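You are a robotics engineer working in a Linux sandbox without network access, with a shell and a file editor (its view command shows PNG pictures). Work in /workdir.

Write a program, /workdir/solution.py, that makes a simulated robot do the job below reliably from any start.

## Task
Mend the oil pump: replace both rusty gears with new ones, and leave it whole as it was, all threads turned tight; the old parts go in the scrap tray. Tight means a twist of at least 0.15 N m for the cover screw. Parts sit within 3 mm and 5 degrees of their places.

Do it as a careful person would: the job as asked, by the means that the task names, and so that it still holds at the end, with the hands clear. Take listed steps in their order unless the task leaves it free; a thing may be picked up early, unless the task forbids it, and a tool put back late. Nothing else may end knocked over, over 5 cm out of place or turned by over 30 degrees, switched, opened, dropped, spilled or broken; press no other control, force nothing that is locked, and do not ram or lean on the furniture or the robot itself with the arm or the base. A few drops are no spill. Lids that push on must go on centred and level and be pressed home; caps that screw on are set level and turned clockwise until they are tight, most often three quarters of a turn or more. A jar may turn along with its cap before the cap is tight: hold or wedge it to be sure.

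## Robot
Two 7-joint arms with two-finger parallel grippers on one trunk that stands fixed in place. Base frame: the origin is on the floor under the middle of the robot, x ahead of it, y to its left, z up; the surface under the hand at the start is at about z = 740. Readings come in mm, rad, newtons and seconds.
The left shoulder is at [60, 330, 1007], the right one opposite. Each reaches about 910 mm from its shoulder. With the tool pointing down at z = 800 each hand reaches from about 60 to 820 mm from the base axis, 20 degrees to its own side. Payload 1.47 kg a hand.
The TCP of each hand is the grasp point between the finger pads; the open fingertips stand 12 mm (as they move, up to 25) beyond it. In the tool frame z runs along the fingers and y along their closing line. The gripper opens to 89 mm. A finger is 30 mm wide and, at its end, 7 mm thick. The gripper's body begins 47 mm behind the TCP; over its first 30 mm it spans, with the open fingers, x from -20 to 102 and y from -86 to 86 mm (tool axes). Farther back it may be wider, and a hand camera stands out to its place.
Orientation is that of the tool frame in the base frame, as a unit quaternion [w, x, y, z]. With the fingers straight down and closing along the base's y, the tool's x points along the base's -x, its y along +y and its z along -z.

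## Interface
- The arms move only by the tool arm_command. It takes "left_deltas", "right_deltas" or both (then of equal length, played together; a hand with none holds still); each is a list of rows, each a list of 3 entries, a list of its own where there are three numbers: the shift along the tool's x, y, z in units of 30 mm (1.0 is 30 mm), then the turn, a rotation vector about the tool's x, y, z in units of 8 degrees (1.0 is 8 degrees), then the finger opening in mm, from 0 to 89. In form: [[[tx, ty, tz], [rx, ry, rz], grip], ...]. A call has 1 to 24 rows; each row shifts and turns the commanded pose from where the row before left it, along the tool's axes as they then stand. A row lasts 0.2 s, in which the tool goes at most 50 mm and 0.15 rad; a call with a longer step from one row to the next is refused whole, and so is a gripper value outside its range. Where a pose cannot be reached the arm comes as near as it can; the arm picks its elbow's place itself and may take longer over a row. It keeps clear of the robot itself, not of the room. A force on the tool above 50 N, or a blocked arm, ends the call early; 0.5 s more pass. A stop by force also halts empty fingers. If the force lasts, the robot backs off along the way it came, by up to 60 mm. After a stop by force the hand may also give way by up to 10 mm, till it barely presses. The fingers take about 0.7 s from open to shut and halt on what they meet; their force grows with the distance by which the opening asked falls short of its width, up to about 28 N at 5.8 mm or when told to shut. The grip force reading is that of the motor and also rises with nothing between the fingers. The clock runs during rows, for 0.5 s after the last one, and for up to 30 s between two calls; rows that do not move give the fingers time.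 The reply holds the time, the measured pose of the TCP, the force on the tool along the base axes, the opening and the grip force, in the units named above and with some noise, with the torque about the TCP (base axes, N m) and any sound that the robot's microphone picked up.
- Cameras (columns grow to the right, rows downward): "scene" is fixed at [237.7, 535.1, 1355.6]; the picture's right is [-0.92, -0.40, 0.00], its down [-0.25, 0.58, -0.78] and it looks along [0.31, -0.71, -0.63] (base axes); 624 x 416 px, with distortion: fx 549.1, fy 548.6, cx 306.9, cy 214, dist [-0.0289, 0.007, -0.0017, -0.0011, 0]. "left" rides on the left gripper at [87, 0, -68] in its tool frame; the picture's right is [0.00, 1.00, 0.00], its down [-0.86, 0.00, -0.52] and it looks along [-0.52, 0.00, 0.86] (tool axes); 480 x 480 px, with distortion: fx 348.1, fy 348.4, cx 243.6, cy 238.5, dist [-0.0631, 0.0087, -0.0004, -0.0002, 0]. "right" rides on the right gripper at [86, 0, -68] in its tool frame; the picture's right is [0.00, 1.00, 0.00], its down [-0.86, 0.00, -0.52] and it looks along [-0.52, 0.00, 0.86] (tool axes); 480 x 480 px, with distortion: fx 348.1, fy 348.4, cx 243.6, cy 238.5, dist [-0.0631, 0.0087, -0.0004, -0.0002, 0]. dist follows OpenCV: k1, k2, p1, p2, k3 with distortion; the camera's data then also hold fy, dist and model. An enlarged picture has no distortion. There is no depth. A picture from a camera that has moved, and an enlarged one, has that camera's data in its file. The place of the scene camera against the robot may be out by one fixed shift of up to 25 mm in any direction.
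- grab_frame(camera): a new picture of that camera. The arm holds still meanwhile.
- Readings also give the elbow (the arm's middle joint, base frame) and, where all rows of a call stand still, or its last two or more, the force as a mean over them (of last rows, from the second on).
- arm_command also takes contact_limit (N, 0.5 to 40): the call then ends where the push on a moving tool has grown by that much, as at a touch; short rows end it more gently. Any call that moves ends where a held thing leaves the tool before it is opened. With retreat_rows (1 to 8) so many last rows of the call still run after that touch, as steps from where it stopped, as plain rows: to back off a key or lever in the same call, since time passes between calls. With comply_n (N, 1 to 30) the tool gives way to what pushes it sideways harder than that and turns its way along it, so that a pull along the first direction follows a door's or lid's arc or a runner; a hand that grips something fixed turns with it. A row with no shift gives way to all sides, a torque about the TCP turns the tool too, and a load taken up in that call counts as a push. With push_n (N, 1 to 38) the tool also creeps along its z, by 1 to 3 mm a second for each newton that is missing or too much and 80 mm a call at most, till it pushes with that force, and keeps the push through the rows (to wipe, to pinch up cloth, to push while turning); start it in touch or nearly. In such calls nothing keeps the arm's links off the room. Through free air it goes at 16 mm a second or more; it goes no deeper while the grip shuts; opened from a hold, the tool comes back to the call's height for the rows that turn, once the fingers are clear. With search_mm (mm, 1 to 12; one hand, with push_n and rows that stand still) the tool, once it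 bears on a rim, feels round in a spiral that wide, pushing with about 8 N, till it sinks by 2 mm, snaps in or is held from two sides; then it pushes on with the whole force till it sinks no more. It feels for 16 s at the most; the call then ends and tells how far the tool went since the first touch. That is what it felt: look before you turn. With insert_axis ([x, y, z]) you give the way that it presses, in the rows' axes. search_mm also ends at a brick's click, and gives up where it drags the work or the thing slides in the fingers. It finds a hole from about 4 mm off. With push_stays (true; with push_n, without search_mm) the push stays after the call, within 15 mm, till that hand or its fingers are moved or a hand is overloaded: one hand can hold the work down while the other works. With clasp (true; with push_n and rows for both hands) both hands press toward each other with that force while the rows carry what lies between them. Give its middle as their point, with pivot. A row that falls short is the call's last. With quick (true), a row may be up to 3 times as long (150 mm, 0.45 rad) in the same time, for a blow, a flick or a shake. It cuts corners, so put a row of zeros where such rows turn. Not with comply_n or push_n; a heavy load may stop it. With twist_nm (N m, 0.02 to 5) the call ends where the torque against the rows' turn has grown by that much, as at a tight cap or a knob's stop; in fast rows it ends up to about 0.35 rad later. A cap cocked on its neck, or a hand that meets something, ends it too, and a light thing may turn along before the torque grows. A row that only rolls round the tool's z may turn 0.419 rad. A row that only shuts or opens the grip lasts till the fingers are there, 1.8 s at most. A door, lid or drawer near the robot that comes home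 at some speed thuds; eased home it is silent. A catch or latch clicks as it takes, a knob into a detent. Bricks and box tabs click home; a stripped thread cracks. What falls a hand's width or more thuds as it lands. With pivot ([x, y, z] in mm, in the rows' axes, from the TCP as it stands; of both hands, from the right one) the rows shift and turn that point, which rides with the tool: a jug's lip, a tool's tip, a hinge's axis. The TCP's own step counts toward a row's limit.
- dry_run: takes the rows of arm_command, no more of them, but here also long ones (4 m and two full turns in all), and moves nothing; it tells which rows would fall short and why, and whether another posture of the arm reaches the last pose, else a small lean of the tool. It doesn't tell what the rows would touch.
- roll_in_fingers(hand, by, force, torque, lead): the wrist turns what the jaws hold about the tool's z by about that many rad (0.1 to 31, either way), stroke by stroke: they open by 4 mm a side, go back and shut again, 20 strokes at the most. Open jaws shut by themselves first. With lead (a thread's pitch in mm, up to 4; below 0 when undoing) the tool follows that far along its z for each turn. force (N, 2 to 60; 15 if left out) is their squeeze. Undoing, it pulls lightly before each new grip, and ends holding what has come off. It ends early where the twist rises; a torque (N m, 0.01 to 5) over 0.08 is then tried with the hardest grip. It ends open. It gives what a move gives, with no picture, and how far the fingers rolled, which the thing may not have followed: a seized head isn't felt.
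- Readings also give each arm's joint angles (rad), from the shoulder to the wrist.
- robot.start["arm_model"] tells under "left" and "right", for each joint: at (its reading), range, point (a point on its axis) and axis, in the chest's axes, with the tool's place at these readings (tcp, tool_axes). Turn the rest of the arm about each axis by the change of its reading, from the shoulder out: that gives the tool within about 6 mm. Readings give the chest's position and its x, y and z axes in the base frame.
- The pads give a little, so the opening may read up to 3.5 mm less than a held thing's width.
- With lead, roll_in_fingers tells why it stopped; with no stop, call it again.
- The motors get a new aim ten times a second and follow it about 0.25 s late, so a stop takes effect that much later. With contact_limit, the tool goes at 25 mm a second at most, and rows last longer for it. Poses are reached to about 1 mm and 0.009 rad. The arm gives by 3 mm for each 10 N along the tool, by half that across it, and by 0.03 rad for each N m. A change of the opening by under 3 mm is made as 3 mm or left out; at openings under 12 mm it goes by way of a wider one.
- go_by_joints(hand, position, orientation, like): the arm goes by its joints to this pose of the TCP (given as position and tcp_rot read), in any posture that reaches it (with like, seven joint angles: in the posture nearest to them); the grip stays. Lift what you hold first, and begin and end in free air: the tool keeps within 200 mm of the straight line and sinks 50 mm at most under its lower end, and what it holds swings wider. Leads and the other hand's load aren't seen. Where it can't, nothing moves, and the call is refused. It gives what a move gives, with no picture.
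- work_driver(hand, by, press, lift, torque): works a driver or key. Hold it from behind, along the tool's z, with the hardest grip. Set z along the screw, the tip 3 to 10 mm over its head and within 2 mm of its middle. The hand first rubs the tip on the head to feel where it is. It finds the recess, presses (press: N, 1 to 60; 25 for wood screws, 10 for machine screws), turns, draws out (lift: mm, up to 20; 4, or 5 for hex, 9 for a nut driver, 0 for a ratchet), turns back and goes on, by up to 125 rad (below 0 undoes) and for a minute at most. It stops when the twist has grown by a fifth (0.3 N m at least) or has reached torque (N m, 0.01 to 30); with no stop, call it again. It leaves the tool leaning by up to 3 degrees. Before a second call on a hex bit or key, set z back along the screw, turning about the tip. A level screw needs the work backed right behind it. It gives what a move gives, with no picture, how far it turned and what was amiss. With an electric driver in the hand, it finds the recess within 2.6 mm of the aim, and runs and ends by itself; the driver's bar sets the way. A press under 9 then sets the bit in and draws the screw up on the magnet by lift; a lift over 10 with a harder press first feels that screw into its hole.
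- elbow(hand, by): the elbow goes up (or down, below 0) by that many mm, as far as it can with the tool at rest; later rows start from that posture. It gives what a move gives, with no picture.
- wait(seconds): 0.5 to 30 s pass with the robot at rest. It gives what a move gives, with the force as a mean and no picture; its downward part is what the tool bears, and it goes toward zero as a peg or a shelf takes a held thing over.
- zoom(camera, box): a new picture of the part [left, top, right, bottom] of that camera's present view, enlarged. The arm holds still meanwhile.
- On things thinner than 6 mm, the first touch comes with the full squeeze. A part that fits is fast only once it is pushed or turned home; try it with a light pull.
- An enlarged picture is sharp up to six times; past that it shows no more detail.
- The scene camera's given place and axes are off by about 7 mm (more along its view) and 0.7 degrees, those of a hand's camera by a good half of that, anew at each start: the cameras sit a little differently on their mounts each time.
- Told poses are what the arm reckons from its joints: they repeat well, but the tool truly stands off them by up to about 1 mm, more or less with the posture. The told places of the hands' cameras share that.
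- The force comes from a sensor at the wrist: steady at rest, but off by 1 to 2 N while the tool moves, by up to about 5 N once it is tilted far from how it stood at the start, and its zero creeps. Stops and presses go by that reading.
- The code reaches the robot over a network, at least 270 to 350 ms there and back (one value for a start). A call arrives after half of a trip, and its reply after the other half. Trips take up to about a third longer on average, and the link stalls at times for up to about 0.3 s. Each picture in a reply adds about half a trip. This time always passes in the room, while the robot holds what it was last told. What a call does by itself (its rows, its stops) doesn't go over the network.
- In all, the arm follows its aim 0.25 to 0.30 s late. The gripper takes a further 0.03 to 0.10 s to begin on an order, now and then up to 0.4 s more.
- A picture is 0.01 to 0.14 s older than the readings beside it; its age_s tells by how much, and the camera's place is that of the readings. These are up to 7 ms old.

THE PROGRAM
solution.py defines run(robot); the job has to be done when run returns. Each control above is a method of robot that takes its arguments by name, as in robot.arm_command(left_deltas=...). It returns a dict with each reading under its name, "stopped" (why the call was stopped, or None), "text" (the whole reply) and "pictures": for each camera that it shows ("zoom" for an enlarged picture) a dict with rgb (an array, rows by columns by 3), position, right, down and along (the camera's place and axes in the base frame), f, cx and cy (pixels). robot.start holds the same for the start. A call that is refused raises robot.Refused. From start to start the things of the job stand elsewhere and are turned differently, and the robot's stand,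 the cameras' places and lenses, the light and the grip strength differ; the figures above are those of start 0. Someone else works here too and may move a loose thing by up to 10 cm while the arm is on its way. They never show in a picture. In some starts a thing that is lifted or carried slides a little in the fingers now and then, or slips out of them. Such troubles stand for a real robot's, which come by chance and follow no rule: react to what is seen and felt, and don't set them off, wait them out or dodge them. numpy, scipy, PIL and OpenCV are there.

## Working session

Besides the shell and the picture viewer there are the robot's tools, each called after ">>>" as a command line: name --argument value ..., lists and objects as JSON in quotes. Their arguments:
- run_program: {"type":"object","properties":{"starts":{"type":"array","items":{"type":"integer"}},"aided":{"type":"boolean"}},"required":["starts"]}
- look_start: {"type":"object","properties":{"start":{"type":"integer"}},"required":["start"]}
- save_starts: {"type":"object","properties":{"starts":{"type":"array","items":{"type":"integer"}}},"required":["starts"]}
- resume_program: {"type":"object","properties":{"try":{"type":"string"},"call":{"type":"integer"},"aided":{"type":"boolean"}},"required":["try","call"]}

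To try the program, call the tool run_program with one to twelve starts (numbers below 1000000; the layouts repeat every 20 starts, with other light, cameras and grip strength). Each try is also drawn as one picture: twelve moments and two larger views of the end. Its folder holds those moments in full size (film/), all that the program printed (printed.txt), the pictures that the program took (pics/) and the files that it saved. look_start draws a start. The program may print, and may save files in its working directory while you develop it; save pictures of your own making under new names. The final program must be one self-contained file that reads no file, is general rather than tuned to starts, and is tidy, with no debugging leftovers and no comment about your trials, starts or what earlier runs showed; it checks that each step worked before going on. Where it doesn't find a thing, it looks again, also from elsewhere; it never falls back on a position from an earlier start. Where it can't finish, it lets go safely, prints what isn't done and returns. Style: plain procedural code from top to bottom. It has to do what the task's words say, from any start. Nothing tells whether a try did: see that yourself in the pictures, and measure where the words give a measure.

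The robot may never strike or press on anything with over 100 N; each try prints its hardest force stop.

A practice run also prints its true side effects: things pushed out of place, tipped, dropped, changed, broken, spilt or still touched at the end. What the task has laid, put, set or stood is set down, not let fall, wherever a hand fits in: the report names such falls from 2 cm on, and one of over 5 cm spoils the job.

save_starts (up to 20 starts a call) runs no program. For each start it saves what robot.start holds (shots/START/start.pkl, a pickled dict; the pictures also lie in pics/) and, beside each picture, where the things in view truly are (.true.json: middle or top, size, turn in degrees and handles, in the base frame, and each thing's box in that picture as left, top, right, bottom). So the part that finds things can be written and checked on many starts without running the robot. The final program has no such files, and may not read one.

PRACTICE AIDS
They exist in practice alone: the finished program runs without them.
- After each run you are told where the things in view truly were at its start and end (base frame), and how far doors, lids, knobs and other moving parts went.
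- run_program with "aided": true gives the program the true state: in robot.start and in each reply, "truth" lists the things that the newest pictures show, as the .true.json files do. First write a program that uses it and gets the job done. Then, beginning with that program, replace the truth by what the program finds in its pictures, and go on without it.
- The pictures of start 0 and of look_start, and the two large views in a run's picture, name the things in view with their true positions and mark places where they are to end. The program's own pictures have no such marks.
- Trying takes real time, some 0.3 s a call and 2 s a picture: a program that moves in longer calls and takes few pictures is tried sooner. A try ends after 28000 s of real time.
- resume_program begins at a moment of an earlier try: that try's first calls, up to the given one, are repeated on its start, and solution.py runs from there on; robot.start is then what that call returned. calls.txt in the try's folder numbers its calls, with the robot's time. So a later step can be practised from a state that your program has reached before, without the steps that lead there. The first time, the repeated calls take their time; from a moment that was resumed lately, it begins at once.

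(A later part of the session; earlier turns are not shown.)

```bash
cd /workdir && diff -ru src_A src
```

```text
diff -ru src_A/c_models.py src/c_models.py
--- src_A/c_models.py	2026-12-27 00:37:32.599587710 +0000
+++ src/c_models.py	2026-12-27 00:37:50.584479004 +0000
@@ -26,6 +26,7 @@
                                         for radius, x in ((5.2, SCREW_SPAN), (7, SEAT_SPAN))], 3)
 COVER = shape([prism(OUTLINE, 0, 16), boss(16)], 3)
 HEAD = shape([lathe((6.58, -8), (6.58, -0.45), (6.15, 0)), bore(3.75, 0, 0)], 1.5)
+SCREW = shape([HEAD['solids'][0] + 20 * UP, lathe((3.3, -20), (3.9, -19.2), (3.9, 12))], 2)
 
 TOOTH = np.vstack([prism(np.array([(r, side * half) for r, half in rim for side in SIDES]), low, high) for rim, low, high in (
     (((10.5, 1.2), (14.5, 1.3), (17.9, 0.45)), -12.2, 7), (((10.5, 1.1), (14.5, 1.15), (17.35, 0.25)), -13.5, 8.5))])
@@ -47,12 +48,13 @@
 
 
 SEATS = {'plate': flat_pose(0, 0, HOUSING_TOP, 0), 'cover': flat_pose(0, 0, PLATE_TOP, 0)}
-RESTS = {'gear': (0, 44, 90, 125, 180), 'key': (90,), 'plate': (0,), 'cover': (0,)}
-BODIES = {'cover': COVER, 'plate': PLATE, 'gear': GEAR, 'key': KEY, 'key block': KEY_BLOCK, 'tray': TRAY}
+SMALL = ('gear', 'screw')
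+RESTS = {'gear': (0, 44, 90, 125, 180), 'key': (90,), 'screw': (85,), 'plate': (0,), 'cover': (0,)}
+BODIES = {'cover': COVER, 'plate': PLATE, 'gear': GEAR, 'screw': SCREW, 'key': KEY, 'key block': KEY_BLOCK, 'tray': TRAY}
 BULKS = {kind: shape(solids, 10) for kind, solids in {
     'pump': BASE + [prism(OUTLINE, 10, HOUSING_TOP)],
     'cover': COVER['solids'] + [prism(circle(6.5, side * SCREW_SPAN, corners=8), -16, 33) for side in SIDES],
-    'plate': PLATE['solids'][:1],
+    'plate': PLATE['solids'][:1], 'screw': SCREW['solids'],
     'gear': TEETH['solids'] + [prism(circle(6.2, corners=8), -24.5, 24.5)],
     'key': KEY['solids'][:2], 'key block': KEY_BLOCK['solids'], 'gear block': GEAR_BLOCK['solids'], 'tray': TRAY['solids'],
     'leaflet': [np.array([(x, y, z) for x, z in ((-35, 0), (118, 266), (162, 0)) for y in (-87, 337)], float)]}.items()}
diff -ru src_A/d_finding.py src/d_finding.py
--- src_A/d_finding.py	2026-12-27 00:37:32.599660130 +0000
+++ src/d_finding.py	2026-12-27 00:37:50.583543163 +0000
@@ -31,6 +31,13 @@
     return (crisp / 0.06).clip(0, 1) ** 2
 
 
+def black_cue(picture):
+    """Narrow patches that are far darker than what lies round them."""
+    grey = cv2.GaussianBlur(picture['image'].mean(2), (0, 0), 1)
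+    width = int(picture['focal'][0] / 10)
+    return (grey < 0.4 * ndimage.grey_closing(grey, width)).astype(np.float32)
+
+
 def likely_places(pictures, cue, grid, radius, count):
     """The points of a level grid where most views show the cue, strongest first."""
     radius /= length(grid[1, 0] - grid[0, 0])
@@ -65,7 +72,8 @@
     'gear block': (GEAR_BLOCK, WOOD, 30, 50, range(-180, 0, 6)),
     'key block': (KEY_IN_BLOCK, RED, 85, 20, range(-180, 0, 6)),
     'leaflet': (LEAFLET, BLUE, 57, 45, range(-30, 31, 2))}
-TUMBLES = {'gear': (180, 12, (0, 18), 1.2), 'key': (180, 12, range(0, 180, 15), 2.5),
+CUES = {'gear': metal_cue, 'screw': black_cue, 'plate': BRASS, 'key': RED}
+TUMBLES = {'gear': (180, 12, (0, 18), 1.2), 'screw': (180, 12, (0,), 1.2), 'key': (180, 12, range(0, 180, 15), 2.5),
            'plate': (90, 15, range(0, 180, 6), 3), 'cover': (60, 15, range(0, 180, 6), 3)}
 
 
@@ -136,3 +144,8 @@
 def looks_rusty(pose, picture):
     points = GEAR['points'][seen_edges(GEAR, pose, picture['camera'][0])] * 0.85
     return np.median(sample(tints(picture).sum(2), to_pixels(picture, placed(pose, points)[:, None]))) > 0.19
+
+
+def looks_black(pose, picture):
+    axis = placed(pose, box([0], [0], range(-16, 17, 4)))
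+    return sample(black_cue(picture), to_pixels(picture, axis[:, None])).mean() > 0.6
diff -ru src_A/e_motion.py src/e_motion.py
--- src_A/e_motion.py	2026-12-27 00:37:32.599698530 +0000
+++ src/e_motion.py	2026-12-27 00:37:50.583659023 +0000
@@ -220,7 +220,8 @@
     spare, roll = arm_state(hand, pose)
     spare = min(spare, arm_state(hand, raised(pose, 55))[0])
     bulks, lean = moving_bulks(pose, opening), 180 - tilt_of(pose)
-    if spare < 3 or not 20 < roll < 340 or wrist_bend(hand, pose) < 10 or lowest(bulks[:1]) < TABLE + lean / 10:
+    floor = TABLE if 'screw' in (*ignore, state['held']) else TABLE + lean / 10
+    if spare < 3 or not 20 < roll < 340 or wrist_bend(hand, pose) < 10 or lowest(bulks[:1]) < floor:
         return None
     if any(length(pose[0][:2] - failed[0][:2]) < 15 and length(spin_of(pose[1].T @ failed[1])) < 12 for failed in state['failed']):
         return None
diff -ru src_A/f_handling.py src/f_handling.py
--- src_A/f_handling.py	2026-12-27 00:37:32.599786830 +0000
+++ src/f_handling.py	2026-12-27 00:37:50.586192775 +0000
@@ -130,11 +130,11 @@
 def inspect(name, point, reach):
     """Looks from two sides for a thing within reach of the point, at rest on the bench or else tumbled anyhow."""
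     kind, point = kind_of(name), at_height(point, TABLE + 22)
-    radius = reach + (24 if kind == 'gear' else 60)
+    radius = reach + (24 if kind in SMALL else 60)
     pictures = [among_things(look(around(point, radius)), name) for _ in go_over(point, 92 + radius)]
-    spots, rises = [point], range(-18, 25, 6) if kind == 'gear' else range(-18, 91, 9)
-    if kind == 'gear' and reach > 20:
-        spots = [spot for rise in (3, 48) for spot in likely_places(pictures, metal_cue, ground(point + rise * UP, reach, 2), 18, 2)]
+    spots, rises = [point], range(-18, 25, 6) if kind in SMALL else range(-18, 91, 9)
+    if kind in SMALL and reach > 20:
+        spots = [spot for rise in (3, 48) for spot in likely_places(pictures, CUES[kind], ground(point + rise * UP, reach, 2), 18, 2)]
         reach = 20
 
     def hovering(pose):
@@ -142,6 +142,8 @@
         return max(-height, min(height, room([(BULKS[kind], pose)], [name, 'leaflet', *state['astray']])))
 
     def mistaken(pose):
+        if kind == 'screw':
+            return not looks_black(pose, pictures[0])
         mixed = len({other[:3] for other in state['astray'] if kind_of(other) == 'gear'}) > 1
         return kind == 'gear' and mixed and looks_rusty(pose, pictures[0]) != name.startswith('old')
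 
@@ -169,7 +171,7 @@
     centre = things[name][0] + [*[(0, 0), (0, 160), (0, -160), (-120, 0), (0, 300), (100, 0)][state['searches'] % 6], 0]
     others = [other for other in things if other not in (name, sought) and other not in state['astray']]
     pictures = [apart_from(past_load(look()), others) for _ in go_over(centre, 290)]
-    cue = {'gear': metal_cue, 'plate': BRASS, 'key': RED}.get(kind)
+    cue = CUES.get(kind)
     points = likely_places(pictures, cue, ground(at_height(centre, TABLE + 18), 220, 2), 18, 6) if cue else []
     if not cue or in_block:
         yaws = yaw_of(things[sought]) + np.arange(-90, 90, 5)
@@ -179,7 +181,7 @@
             if not in_block or match_key(pictures):
                 return True
         points += [pose[0]] * (sought == 'cover')
-    return any(inspect(name, point, 16 if kind == 'gear' else 50) for point in [point for point in points if outlying(point) < 160][:3])
+    return any(inspect(name, point, 16 if kind in SMALL else 50) for point in [point for point in points if outlying(point) < 160][:3])
 
 
 def seek(name):
@@ -193,6 +195,7 @@
         raise Mishap(f'the {name} is not to be seen')
     state['astray'].discard(name)
     state['searches'] = 0
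+    state['found'][name] = things[name]
 
 
 def find_strays():
@@ -244,9 +247,9 @@
     return False
 
 
-def stands_key(key, grip):
-    """Whether the wrist can bring the key upright from this grip."""
-    return bool(pitches_for(relative(grip, key), 0, -48))
+def comes_upright(hold):
+    """Whether the wrist can bring a key or screw upright that is held like this."""
+    return bool(pitches_for(hold, 0, -48))
 
 
 def other_grips(name):
@@ -281,10 +284,15 @@
     elif kind == 'key':
         level = abs(pose[1][2, 0]) < 0.1 and 15 < tilt < 165
         for depth in (7, 4):
-            yield grips(80, 64, 75.4, (10, 11.5), depth=depth, wanted=lambda grip: level and stands_key(pose, grip))
+            yield grips(80, 64, 75.4, (10, 11.5), depth=depth, wanted=lambda grip: level and comes_upright(relative(grip, pose)))
         yield grips(80, 64, 75.4, (0, -8, 8), depth=5, wanted=lambda grip: level)
         for height in (45, 30, 15):
             yield grips(22, 6, height, (0, -10, 10), depth=4, rolls=(0, -20, 20))
+    elif kind == 'screw':
+        for opening in (26, 19):
+            yield grips(opening, 13, 16, [11.5], depth=4.2, wanted=lambda grip: comes_upright(relative(grip, pose)))
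+        yield grips(22, 13, 16, (0, -6, 6, -11, 11), depth=4.5)
+        yield grips(15, 8, -6, (0, -6, 6), depth=3)
     else:
         middle = 3 if kind == 'plate' else 8
         rotations = [turn('z', half) @ turn('y', pitch) @ DOWN for half in (0, 180) for pitch in range(-60, 61, 15)]
@@ -303,8 +311,8 @@
 
 
 def righting_grip(name, hands):
-    """A grip from which a lying thing can be brought nearer upright; the key only by a hand that reaches its block."""
-    return choose_grip(name, hands if name == 'key' else HANDS, itertools.islice(other_grips(name), 2))
+    """A grip from which a lying thing can be brought nearer upright; a key or screw only by a hand that reaches its hole."""
+    return choose_grip(name, hands if name in ('key', 'screw') else HANDS, itertools.islice(other_grips(name), 2))
 
 
 def take(name, choice):
@@ -354,7 +362,7 @@
 def drag_clear(name):
     """Presses the shut fingers on a thing that lies too close to something, and draws it toward open bench."""
     kind, pose = kind_of(name), things[name]
-    middle, half = {'gear': (-2.5, 17), 'key': (75.4, 8), 'plate': (3, 3), 'cover': (16, 15)}[kind]
+    middle, half = {'gear': (-2.5, 17), 'screw': (16, 6.5), 'key': (75.4, 8), 'plate': (3, 3), 'cover': (16, 15)}[kind]
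     top = placed(pose, [0, 0, middle]) + (half + fingertip(0)) * UP
     shift = max(circle(32, corners=12), key=lambda shift: room([(BULKS[kind], nudged(pose, shift))], [name]))
     choice = easiest(HANDS, [hand_pose(top, yaw) for yaw in range(0, 360, 15)], 0, [name])
@@ -436,13 +444,18 @@
     raise Mishap(f"there is no room to set the {state['held']} down")
 
 
+def easiest_yaw(goal, yaws, holder):
+    """The yaw for which goal(yaw), a tool pose with the held thing in this holder, is handiest, or None."""
+    scores = {yaw: ease(state['hand'], raised(goal(yaw), 10), state['release'], [holder]) for yaw in yaws}
+    return max((yaw for yaw in yaws if scores[yaw] is not None), key=scores.get, default=None)
+
+
 def put_key_in(yaws):
     """Stands the held key in its block at the handiest of these yaws; tells whether the hand can do so."""
     def goal(yaw):
         return holding_at(flat_pose(*things['key block'][0][:2], TABLE + KEY_DEPTH, yaw))
 
-    scores = {yaw: ease(state['hand'], raised(goal(yaw), 10), state['release'], ['key block']) for yaw in yaws}
-    yaw = max((yaw for yaw in yaws if scores[yaw] is not None), key=scores.get, default=None)
+    yaw = easiest_yaw(goal, yaws, 'key block')
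     if yaw is None:
         return False
     travel(raised(goal(yaw), 50))
@@ -472,28 +485,26 @@
         raise Mishap(f'the {name} did not stay where it was put')
 
 
-def empty_hand():
-    if state['held']:
-        set_down([state['hand']])
+def take_anyhow(name, hands):
+    """Takes a thing by the most useful grip that has room; if none has, drags it clear instead."""
+    choice = choose_grip(name, HANDS, upright_grips(name))
+    if name not in fitted:
+        choice = choice or righting_grip(name, hands) or choose_grip(name, HANDS, other_grips(name))
+    if choice or name in fitted:
+        take(name, choice)
+    else:
+        drag_clear(name)
 
 
 def stand(name, hands):
     """Regrasps a thing until it rests upright where one of these hands can take it; gives that grip."""
-    if state['held'] != name:
-        empty_hand()
-    for _ in range(7):
-        if state['held'] != name:
-            choice = choose_grip(name, hands, upright_grips(name))
-            if choice:
-                return choice
-            choice = choose_grip(name, HANDS, upright_grips(name))
-            if name not in fitted:
-                choice = choice or righting_grip(name, hands) or choose_grip(name, HANDS, other_grips(name))
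-                if not choice:
-                    drag_clear(name)
-                    continue
-            take(name, choice)
-        set_down(hands)
+    for _ in range(8):
+        if state['held']:
+            set_down(hands if state['held'] == name else [state['hand']])
+        choice = choose_grip(name, hands, upright_grips(name))
+        if choice:
+            return choice
+        take_anyhow(name, hands)
     raise Mishap(f'the {name} will not stand upright')
 
 
diff -ru src_A/g_job.py src/g_job.py
--- src_A/g_job.py	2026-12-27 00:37:32.599829070 +0000
+++ src/g_job.py	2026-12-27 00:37:50.586019625 +0000
@@ -12,7 +12,7 @@
     things.clear()
     fitted.clear()
     state.update(robot=robot, reply=start, at_rest=True, hand='left', opening=89, held=None, width=0, astray=set(), searches=0,
-                 corrections={hand: np.zeros(6) for hand in HANDS}, overview=[])
+                 corrections={hand: np.zeros(6) for hand in HANDS}, overview=[], found={})
     state['height error'] = {hand: 0 for hand in HANDS}
     state['mounts'] = {hand: relative(tool(hand), (start['pictures'][hand]['position'], axes_of(start['pictures'][hand])))
                        for hand in HANDS}
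@@ -130,6 +130,12 @@
     return np.degrees(np.angle(weights * darkness @ (ring[:, 0] + 1j * ring[:, 1]) ** 6)) / 6
 
 
+def match_head(side, picture):
+    """Share of edges met and pose, for the head of a screw at whatever height it stands."""
+    heads = [flat_pose(*pump_point(side * SCREW_SPAN, HEAD_TOP + rise), 0) for rise in range(0, 15, 2)]
+    return best_of(settle(HEAD, head, [past_load(picture)], (1.5, 1, 0.6, 0.4), (0.15, 0.15, 1, 5)) for head in heads)
+
+
 def sight_screw(side, roll):
     """Measures the key and a screw from just above; gives how far the screw is out and the tool's pose with the key in it."""
     if state['held'] == 'key' and (length(state['hold'][0][:2]) > 2.5 or not 60 < state['hold'][0][2] < 82):
@@ -143,8 +149,7 @@
     measure_hold(whole, close)
     measure_pump(whole)
     home = pump_point(side * SCREW_SPAN, HEAD_TOP)
-    share, head = best_of(settle(HEAD, flat_pose(*home + rise * UP, 0), [past_load(close)], (1.5, 1, 0.6, 0.4), (0.15, 0.15, 1, 5))
-                          for rise in range(0, 15, 2))
+    share, head = match_head(side, close)
     if share < 0.5:
         raise Mishap('the head of the screw is not to be seen')
     rotation = turn('z', wrap(socket_turn(head[0], close) - heading(rotation @ state['hold'][1][:, 0]), 60)) @ rotation
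@@ -347,6 +352,50 @@
         put_in(name, [SEATS[name]], 30)
 
 
+def screw_stands(side):
+    """Looks whether a screw stands in this hole of the cover."""
+    home = pump_point(side * SCREW_SPAN, HEAD_TOP)
+    use(state['worker'])
+    travel(rolled_pose(state['hand'], home + 90 * UP, 75), 40)
+    measure_pump(look(around(home, 55)))
+    return match_head(side, look(around(home + 8 * UP, 20)))[0] > 0.4
+
+
+def put_screw_in(side):
+    """Lowers the held screw into its hole as far as the fingers allow and lets go; tells whether the hand can do so."""
+    def goal(yaw):
+        return holding_at(flat_pose(*pump_point(side * SCREW_SPAN, COVER_TOP + 9), yaw))
+
+    yaws = [yaw for yaw in range(0, 360, 15) if gap((hand_bulk(state['release']), goal(yaw)), (COVER, things['cover'])) > 2]
+    yaw = easiest_yaw(goal, yaws, 'cover') if comes_upright(state['hold']) else None
+    if yaw is None:
+        return False
+    travel(raised(goal(yaw), 40))
+    measure_hold(look(corners_of(SCREW, compose(tool(), state['hold']))))
+    measure_pump(look(corners_of(COVER, things['cover'])))
+    press_home(goal(yaw), 5, 3, 0)
+    let_go()
+    del things['screw']
+    return True
+
+
+def return_screw(side):
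+    """If the cover has had a fall, a screw may have jumped out; it is sought and regrasped until it can be stood in its hole."""
+    for _ in range(12):
+        if state['held']:
+            if not put_screw_in(side):
+                set_down([state['worker']])
+        elif 'screw' in things:
+            take_anyhow('screw', [state['worker']])
+        elif 'cover' not in state['found'] or screw_stands(side):
+            return
+        else:
+            things['screw'] = on_bench(SCREW, state['found']['cover'])
+            state['astray'].add('screw')
+            seek('screw')
+    raise Mishap('the screw will not go back into its hole')
+
+
 def attempt(step, *arguments):
     """Runs a step until it has worked; before each try it finds whatever has gone astray."""
     state['failed'] = []
@@ -368,7 +417,8 @@
         goal = standing_at(free_spots([state['hand']])[state['tries'] - 2], tool()[1])
         travel(raised(goal, 30))
         rest_on(goal)
-    empty_hand()
+    if state['held']:
+        set_down([state['hand']])
     park()
 
 
@@ -396,6 +446,8 @@
               ('fit the second new gear', fit_gear, NEW_GEARS[1]),
               ('fit the wear plate', fit_lid, 'plate'),
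               ('fit the cover', fit_lid, 'cover'),
+              ('see the first screw into its hole', return_screw, -1),
+              ('see the second screw into its hole', return_screw, 1),
               ('take the key again', take_key),
               ('tighten the first screw', tighten_screw, -1),
               ('tighten the second screw', tighten_screw, 1),
```

```bash
cd /workdir && cat src/a_geometry.py src/b_seeing.py src/c_models.py
```

```text
"""Mends the oil pump: opens it, puts the rusty gears in the scrap tray, fits the new ones and screws it shut again.

Things are found by fitting their edges to the hand cameras' pictures. Lengths are in mm and angles in degrees."""
import contextlib
import functools
import itertools

import cv2
import numpy as np
from scipy import ndimage
from scipy.optimize import least_squares
from scipy.spatial import ConvexHull
from scipy.spatial.transform import Rotation

TABLE = 740.0
UP = np.array([0.0, 0.0, 1.0])


# ---------------------------------------------------------------- geometry

def turn(axis, degrees):
    """Rotation matrix about 'x', 'y' or 'z'."""
    return Rotation.from_euler(axis, degrees, degrees=True).as_matrix()


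def spin(vector):
    """Rotation matrix of a rotation vector in degrees."""
    return Rotation.from_rotvec(vector, degrees=True).as_matrix()


def spin_of(matrix):
    return Rotation.from_matrix(matrix).as_rotvec(degrees=True)


def wrap(angle, period=360.0):
    return (angle + period / 2) % period - period / 2


def heading(vector):
    return np.degrees(np.arctan2(vector[1], vector[0]))


def length(vector):
    return float(np.linalg.norm(vector))


def at_height(point, z):
    return np.array([point[0], point[1], z], float)


def flat_pose(x, y, z, yaw):
    """A pose is a pair of position and rotation matrix."""
    return np.array([x, y, z], float), turn('z', yaw)


def placed(pose, points):
    return np.asarray(points, float) @ pose[1].T + pose[0]


def local(pose, points):
    return (np.asarray(points, float) - pose[0]) @ pose[1]


def compose(a, b):
    return placed(a, b[0]), a[1] @ b[1]


def relative(a, b):
    return local(a, b[0]), a[1].T @ b[1]


def inverse(pose):
    return -pose[0] @ pose[1], pose[1].T


def raised(pose, height):
    return pose[0] + UP * height, pose[1]


def tilt_of(pose):
    return np.degrees(np.arccos(np.clip(pose[1][2, 2], -1, 1)))


def yaw_of(pose):
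    return heading(pose[1][:, 0])


# ---------------------------------------------------------------- shapes

def circle(radius, x=0.0, y=0.0, corners=24):
    angles = np.arange(corners) * 2 * np.pi / corners
    return np.c_[x + radius * np.cos(angles), y + radius * np.sin(angles)]


def mirrored(*quarter):
    return np.array([(x * i, y * j) for x, y in quarter for i in (1, -1) for j in (1, -1)], float)


def box(xs, ys, zs):
    return np.array([(x, y, z) for x in xs for y in ys for z in zs], float)


def prism(outline, low, high):
    return np.vstack([np.c_[outline, np.full(len(outline), z)] for z in (low, high)])


def lathe(*rings, x=0.0):
    """A round solid from its (radius, height) rings."""
    return np.vstack([np.c_[circle(radius, x), np.full(24, z)] for radius, z in rings])


def bore(radius, x, z):
    """A flat lens that stands for the rim of a hole."""
    return np.vstack([lathe((radius, z + 0.05), x=x), [x, 0, z + 0.6], [x, 0, z - 0.6]])


def shape(solids, spacing, above=-np.inf):
    """Convex solids, with their face planes and with sample points along their edges."""
    planes, samples = [], []
    for corners in solids:
        hull = ConvexHull(corners)
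        planes.append(np.unique(hull.equations.round(5), axis=0))
        for face, others in enumerate(hull.neighbors):
            for k, other in enumerate(others):
                first, second = hull.equations[face, :3], hull.equations[other, :3]
                if other < face or first @ second > 0.9999:
                    continue
                a, b = corners[np.delete(hull.simplices[face], k)]
                count = int(np.ceil(length(b - a) / spacing))
                points = [a + (b - a) * (i + 0.5) / count for i in range(count)]
                samples += [[point, (b - a) / count, first, second] for point in points if point[2] > above]
    points, steps, first, second = np.array(samples).transpose(1, 0, 2)
    return dict(solids=solids, planes=planes, points=points, steps=steps, first=first, second=second)


def corners_of(body, pose):
    return placed(pose, np.vstack(body['solids']))


def distances(body, pose, points):
    """From each point to the body; too small rather than too large, and below zero inside."""
    points = local(pose, points)
    return np.min([(points @ planes[:, :3].T + planes[:, 3]).max(1) for planes in body['planes']], axis=0)


def gap(one, other):
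    """The distance between two pairs of body and pose."""
    return min(distances(*a, placed(b[1], b[0]['points'])).min() for a, b in ((one, other), (other, one)))


def in_sight(body, points, eye, margin=-0.02):
    """Which of the points the body, grown by the margin, leaves open to the eye; all in the body's frame."""
    clear = np.ones(len(points), bool)
    for planes in body['planes']:
        near, far = points @ planes[:, :3].T + planes[:, 3] - margin, planes[:, :3] @ eye + planes[:, 3]
        crossing = near / np.where(near == far, 1e-9, near - far)
        enters = np.where(far < near, crossing, 0).max(1).clip(0)
        leaves = np.where(far >= near, crossing, 1).min(1)
        clear &= enters >= leaves
    return clear


def seen_edges(body, pose, eye):
    """Indices of the edge samples that show from the eye, as outline or as a sharp crease."""
    eye = local(pose, eye)
    rays = eye - body['points']
    first, second = (body['first'] * rays).sum(1) > 0, (body['second'] * rays).sum(1) > 0
    sharp = (body['first'] * body['second']).sum(1) < 0.75
    index = np.flatnonzero((first != second) | (first & second & sharp))
    return index[in_sight(body, body['points'][index], eye)]


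# ---------------------------------------------------------------- pictures and edge fitting

EDGE_CONTRAST = 0.035


def corrected(picture, correction):
    """The picture with its camera shifted (mm) and turned (degrees) in the camera's own axes."""
    return dict(picture, camera=compose(picture['camera'], (correction[:3], spin(correction[3:]))))


def to_pixels(picture, points):
    inside = local(picture['camera'], points)
    x, y = np.moveaxis(inside[..., :2] / np.maximum(inside[..., 2:], 1), -1, 0).clip(-1.5, 1.5)
    k1, k2, p1, p2 = picture['dist'][:4]
    square = x * x + y * y
    radial = 1 + k1 * square + k2 * square ** 2
    return np.stack([x * radial + 2 * p1 * x * y + p2 * (square + 2 * x * x),
                     y * radial + 2 * p2 * x * y + p1 * (square + 2 * y * y)], -1) * picture['focal'] + picture['centre']


def sample(image, pixels, border=cv2.BORDER_CONSTANT):
    return cv2.remap(image, pixels.astype(np.float32), None, cv2.INTER_LINEAR, borderMode=border)


def ground(centre, half, step):
    """A level square of points about the centre, indexed by x and y."""
    offsets = np.arange(-round(half / step), round(half / step) + 1) * step
    return np.stack(np.meshgrid(offsets, offsets, [0.0], indexing='ij'), -1)[:, :, 0] + centre


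def edge_field(picture, grid, step):
    """Edge directions of the picture laid on a level grid, as doubled angles of length 0 to 1."""
    pixels = to_pixels(picture, grid)
    coarseness = length(pixels[len(grid) // 2 + 1, len(grid) // 2] - pixels[len(grid) // 2, len(grid) // 2])
    image = sample(cv2.GaussianBlur(picture['image'], (0, 0), max(0.5, 0.45 * coarseness)), pixels, cv2.BORDER_REPLICATE)
    along, across = np.gradient(image, axis=(0, 1))
    field = np.dstack([(along ** 2 - across ** 2).sum(2), (2 * along * across).sum(2)]) / 3
    field /= np.linalg.norm(field, axis=2, keepdims=True) + EDGE_CONTRAST ** 2
    field *= sample(picture['open'], pixels)[..., None]
    return cv2.GaussianBlur(field.astype(np.float32), (0, 0), 0.7)


def search(body, poses, pictures, reach, step, rises=(0,)):
    """Slides each pose level by up to reach, at each rise; gives (match, pose) at the best place of each, best first."""
    middle = placed(poses[0], (body['points'].max(0) + body['points'].min(0)) / 2)
    size = int(0.62 * length(np.ptp(body['points'], axis=0)) / step) + 2
    span = int(reach / step)
    grid = ground(middle, (size + span) * step, step)
    fields = [[edge_field(picture, grid + rise * UP, step) for rise in rises] for picture in pictures]
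    results = []
    for pose in poses:
        total, weight = 0, 0
        for picture, layers in zip(pictures, fields):
            eye = picture['camera'][0]
            index = seen_edges(body, pose, eye)
            ends = [placed(pose, body['points'][index] + side * body['steps'][index]) - eye for side in (-0.5, 0.5)]
            a, b = [(eye + end * (middle[2] - eye[2]) / end[:, 2:] - middle)[:, :2] / step for end in ends]
            dx, dy = (b - a).T
            sizes = np.hypot(dx, dy) + 1e-6
            cells = np.round((a + b) / 2).astype(int).clip(-size, size) + size
            pattern = np.zeros((2 * size + 1, 2 * size + 1, 2), np.float32)
            np.add.at(pattern, tuple(cells.T), np.c_[dy * dy - dx * dx, -2 * dx * dy] / sizes[:, None])
            total = total + np.array([cv2.matchTemplate(field, pattern, cv2.TM_CCORR) for field in layers])
            weight += sizes.sum()
        layer, i, j = np.unravel_index(total.argmax(), total.shape)
        results.append((total.max() / weight, (pose[0] + [(i - span) * step, (j - span) * step, rises[layer]], pose[1])))
    return sorted(results, key=lambda result: -result[0])


def trace_edges(body, pose, picture, reach):
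    """Looks across each visible edge, up to reach mm to both sides, for its place in the picture."""
    index = seen_edges(body, pose, picture['camera'][0])
    points = body['points'][index]
    pixels = to_pixels(picture, placed(pose, points))
    along = to_pixels(picture, placed(pose, points + body['steps'][index])) - pixels
    sizes = np.linalg.norm(along, axis=1) + 1e-6
    normals = along[:, ::-1] * [1, -1] / sizes[:, None]
    scale = picture['focal'][0] / length(placed(pose, points.mean(0)) - picture['camera'][0])
    width = max(reach * scale, 1.5)
    offsets = np.arange(-np.ceil(width) - 2, np.ceil(width) + 2.1, 0.5)
    lines = pixels[:, None] + offsets[:, None] * normals[:, None]
    colours = sum(sample(picture['image'], lines + side * along[:, None], cv2.BORDER_REPLICATE) for side in (-0.33, 0, 0.33)) / 3
    contrast = np.sqrt((ndimage.gaussian_filter1d(colours, 1.6, axis=1, order=1, mode='nearest') ** 2).mean(2)) * 4
    peaks = contrast[:, 1:-1] * (contrast[:, 1:-1] >= contrast[:, :-2]) * (contrast[:, 1:-1] > contrast[:, 2:])
    best = (np.sqrt(peaks) * np.exp(-(offsets[1:-1] / width) ** 2)).argmax(1) + 1
    before, top, after = (contrast[np.arange(len(best)), best + i] for i in (-1, 0, 1))
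    shifts = offsets[best] + 0.5 * ((after - before) / (2 * (2 * top - before - after) + 1e-9)).clip(-0.5, 0.5)
    shown = sample(picture['open'], pixels[:, None])[:, 0] * sizes / scale
    strength = top ** 2 / (top ** 2 + EDGE_CONTRAST ** 2) * (abs(shifts) < width)
    for screen, place in picture.get('screens', ()):
        clear = in_sight(screen, local(place, placed(pose, points)), local(place, picture['camera'][0]), 1)
        shown, strength = shown * np.where(clear, 1, 0.3), strength * clear
    return dict(points=points, pixels=pixels + shifts[:, None] * normals, normals=normals / scale,
                weights=shown * strength, shown=shown, misses=shifts / scale, grain=max(0.25, 0.6 / scale))


def fit(body, arrange, spreads, reaches, numbers=None):
    """Finds the numbers for which arrange(numbers), a pose and its pictures, puts the body's edges on those seen.

    Gives the numbers and the share of the edges that were met."""
    spreads = np.array(spreads, float)
    numbers = np.zeros(len(spreads)) if numbers is None else numbers
    for reach in reaches:
        pose, pictures = arrange(numbers)
        traces = [trace_edges(body, pose, picture, reach) for picture in pictures]

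        def misses(trial):
            pose, pictures = arrange(trial)
            parts = [0.5 * trial / spreads]
            for picture, trace in zip(pictures, traces):
                miss = ((to_pixels(picture, placed(pose, trace['points'])) - trace['pixels']) * trace['normals']).sum(1)
                soft = max(trace['grain'], 0.35 * reach)
                parts.append(np.sign(miss) * soft * np.sqrt(trace['weights'] * np.log1p((miss / soft) ** 2)))
            return np.concatenate(parts)

        numbers = least_squares(misses, numbers, x_scale=spreads, max_nfev=6).x
    pose, pictures = arrange(numbers)
    traces = [trace_edges(body, pose, picture, reaches[-1]) for picture in pictures]
    met = sum(trace['weights'] @ np.exp(-0.5 * (trace['misses'] / trace['grain'] / 1.5) ** 2) for trace in traces)
    return numbers, met / (sum(trace['shown'].sum() for trace in traces) + 1)


def nudged(pose, numbers):
    """The pose shifted by x, y and turned about z, and with six numbers also raised and leaned."""
    x, y, yaw, z, lean_x, lean_y = np.r_[numbers, 0, 0, 0, 0][:6]
    return pose[0] + [x, y, z], spin([lean_x, lean_y, yaw]) @ pose[1]


def settle(body, pose, pictures, reaches, spreads=(5, 5, 8)):
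    numbers, share = fit(body, lambda numbers: (nudged(pose, numbers), pictures), spreads, reaches)
    return share, nudged(pose, numbers)


def camera_error(body, pose, pictures):
    """From views of one fixed body with the hand rolled differently: (share, camera correction, body's pose)."""
    def arrange(numbers):
        return nudged(pose, numbers[:3]), [corrected(picture, numbers[3:]) for picture in pictures]

    spreads = np.array([5, 5, 3, 5, 5, 8, 0.5, 0.5, 0.5])
    corners = body['points'][::15]
    targets = []
    for picture in pictures:
        rough = search(body, [nudged(pose, [0, 0, yaw]) for yaw in (0, -3, 3)], [picture], 30, 1.5)[0][1]
        targets.append(to_pixels(picture, placed(settle(body, rough, [picture], [5, 3, 2, 1], (5, 5, 3, 8, 1, 1))[1], corners)))

    def misses(numbers):
        pose, views = arrange(numbers)
        pixels = [to_pixels(view, placed(pose, corners)) for view in views]
        return np.r_[0.2 * (np.array(pixels) - targets).ravel(), numbers / spreads]

    numbers = least_squares(misses, np.zeros(9), x_scale=spreads, loss='soft_l1', f_scale=0.5).x
    numbers, share = fit(body, arrange, spreads, [2.5, 1.5, 1, 0.7], numbers)
    return share, numbers[3:], arrange(numbers)[0]


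# ---------------------------------------------------------------- the things of the job (mm)

SCREW_SPAN, SEAT_SPAN, PITCH = 44.5, 15.0, 1.25
HOUSING_TOP, PLATE_TOP, COVER_TOP, BOSS_TOP = 56.0, 62.0, 78.0, 92.0
HEAD_TOP, SOCKET_DEPTH, THREAD_LENGTH = 86.6, 5.6, 7.5
GEAR_SEAT, KEY_DEPTH = 48.0, 5.5
OUTLINE = mirrored((26, 26.8), (33, 25), (53.5, 7), (55.1, 0))
BASE = [prism(mirrored((80, 55)), 0, 10), prism(circle(10, 0, 34.5), -39.5, 39.5)[:, [0, 2, 1]]]
BASE += [prism(circle(4.9, x, y, 6), 10, 16.5) for x, y in mirrored((69, 44))]
SIDES = (-1, 1)


def boss(z):
    return np.vstack([prism(mirrored((23.6, 6.2), (21, 9.2)), z, z + 11.5), prism(mirrored((21, 6.4)), z, z + 15)])


PUMP_COVERED = shape(BASE + [prism(OUTLINE, 10, COVER_TOP), prism(mirrored((21, 6.4)), COVER_TOP, 93)], 3)
PUMP_SHUT = shape(PUMP_COVERED['solids'] + [prism(circle(6.4, side * SCREW_SPAN), COVER_TOP, 86) for side in SIDES], 3)
PUMP_PLATED = shape(BASE + [prism(OUTLINE, 10, PLATE_TOP)] + [bore(5.2, side * SCREW_SPAN, PLATE_TOP) for side in SIDES]
                    + [lathe((6, PLATE_TOP), (6, 71), (5, 72), x=side * SEAT_SPAN) for side in SIDES], 3)
PUMP_OPEN = shape(BASE + [prism(OUTLINE, 10, HOUSING_TOP)] + [bore(radius, side * x, HOUSING_TOP) for side in SIDES
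                                                              for radius, x in ((4.2, SCREW_SPAN), (19.6, SEAT_SPAN))], 3)
PLATE = shape([prism(OUTLINE, 0, 6)] + [bore(radius, side * x, 6) for side in SIDES
                                        for radius, x in ((5.2, SCREW_SPAN), (7, SEAT_SPAN))], 3)
COVER = shape([prism(OUTLINE, 0, 16), boss(16)], 3)
HEAD = shape([lathe((6.58, -8), (6.58, -0.45), (6.15, 0)), bore(3.75, 0, 0)], 1.5)
SCREW = shape([HEAD['solids'][0] + 20 * UP, lathe((3.3, -20), (3.9, -19.2), (3.9, 12))], 2)

TOOTH = np.vstack([prism(np.array([(r, side * half) for r, half in rim for side in SIDES]), low, high) for rim, low, high in (
    (((10.5, 1.2), (14.5, 1.3), (17.9, 0.45)), -12.2, 7), (((10.5, 1.1), (14.5, 1.15), (17.35, 0.25)), -13.5, 8.5))])
GEAR_SOLIDS = [TOOTH @ turn('z', 36 * k).T for k in range(10)]
GEAR_SOLIDS += [lathe((11, -13.5), (11, 8.5)), lathe((5, -24.5), (6, -23.5), (6, 23.5), (5, 24.5))]
GEAR, GEAR_SEATED = shape(GEAR_SOLIDS, 2.5), shape(GEAR_SOLIDS, 2, above=7.5)
TEETH = shape([prism(circle(18.3, corners=12), -13.5, 8.5)], 4)

KEY_HANDLE = np.vstack([prism(mirrored((9, 3), (4, 8)), -27, 27), prism(mirrored((3.9, 2.9)), -32, 32)])
KEY_SHAFT = np.vstack([prism(circle(3.43, corners=6), 1.2, 70), prism(circle(2.2, corners=6), 0, 70)])
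KEY = shape([KEY_HANDLE[:, ::-1] + [0, 0, 75.4], KEY_SHAFT, lathe((4.3, 52.4), (8.2, 67.4))], 2)
KEY_BLOCK = shape([prism(mirrored((30, 30)), 0, 39.5), bore(4, 0, 39.5)], 3)
KEY_IN_BLOCK = shape(KEY_BLOCK['solids'] + [solid + KEY_DEPTH * UP for solid in KEY['solids']], 3)
GEAR_BLOCK = shape([prism(mirrored((55, 50)), 0, 30)], 4)
TRAY = shape([box((-60, 60), (-55, 55), (0, 4))] + [box((side * 56, side * 60), (-55, 55), (0, 30)) for side in SIDES]
             + [box((-60, 60), (side * 51, side * 55), (0, 30)) for side in SIDES], 4)
LEAFLET = shape([(sheet - [0, 0, 66]) @ turn('y', 30).T + [0, 0, 57] for sheet in (
    box((0, 1), (-85, 335), (0, 141)), box((-0.1, 0), (-68.5, 68.5), (19, 113)), box((-0.1, 0), (76, 229), (8, 141)))], 6)


SEATS = {'plate': flat_pose(0, 0, HOUSING_TOP, 0), 'cover': flat_pose(0, 0, PLATE_TOP, 0)}
SMALL = ('gear', 'screw')
RESTS = {'gear': (0, 44, 90, 125, 180), 'key': (90,), 'screw': (85,), 'plate': (0,), 'cover': (0,)}
BODIES = {'cover': COVER, 'plate': PLATE, 'gear': GEAR, 'screw': SCREW, 'key': KEY, 'key block': KEY_BLOCK, 'tray': TRAY}
BULKS = {kind: shape(solids, 10) for kind, solids in {
    'pump': BASE + [prism(OUTLINE, 10, HOUSING_TOP)],
    'cover': COVER['solids'] + [prism(circle(6.5, side * SCREW_SPAN, corners=8), -16, 33) for side in SIDES],
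    'plate': PLATE['solids'][:1], 'screw': SCREW['solids'],
    'gear': TEETH['solids'] + [prism(circle(6.2, corners=8), -24.5, 24.5)],
    'key': KEY['solids'][:2], 'key block': KEY_BLOCK['solids'], 'gear block': GEAR_BLOCK['solids'], 'tray': TRAY['solids'],
    'leaflet': [np.array([(x, y, z) for x, z in ((-35, 0), (118, 266), (162, 0)) for y in (-87, 337)], float)]}.items()}


def fingertip(opening):
    """How far the fingers reach beyond the TCP."""
    return np.interp(opening, (0, 25, 40, 55, 70, 89), (24.8, 25.4, 24.2, 22.2, 18.7, 12.4))


def hand_solids(opening):
    """The gripper in its tool frame: fingertips, fingers and knuckles, then body, camera and wrist."""
    tip = fingertip(opening)
    solids = []
    for side in SIDES:
        inner = side * opening / 2
        solids += [box((-15, 15), (inner, inner + side * 7), (tip - 8, tip)),
                   box((-15, 15), (inner, inner + side * 14), (tip - 40, tip - 8)),
                   box((-19, 19), (inner + side * 3, inner + side * 40), (-47, tip - 38))]
    return solids + [box((-22, 104), (-45, 45), (-100, -47)), box((-22, 40), (-86, 86), (-100, -47)),
                     box((-78, 60), (-55, 55), (-200, -110)), prism(circle(75, corners=8), -310, -205)]


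@functools.cache
def hand_bulk(opening):
    return shape(hand_solids(opening), 12)
```

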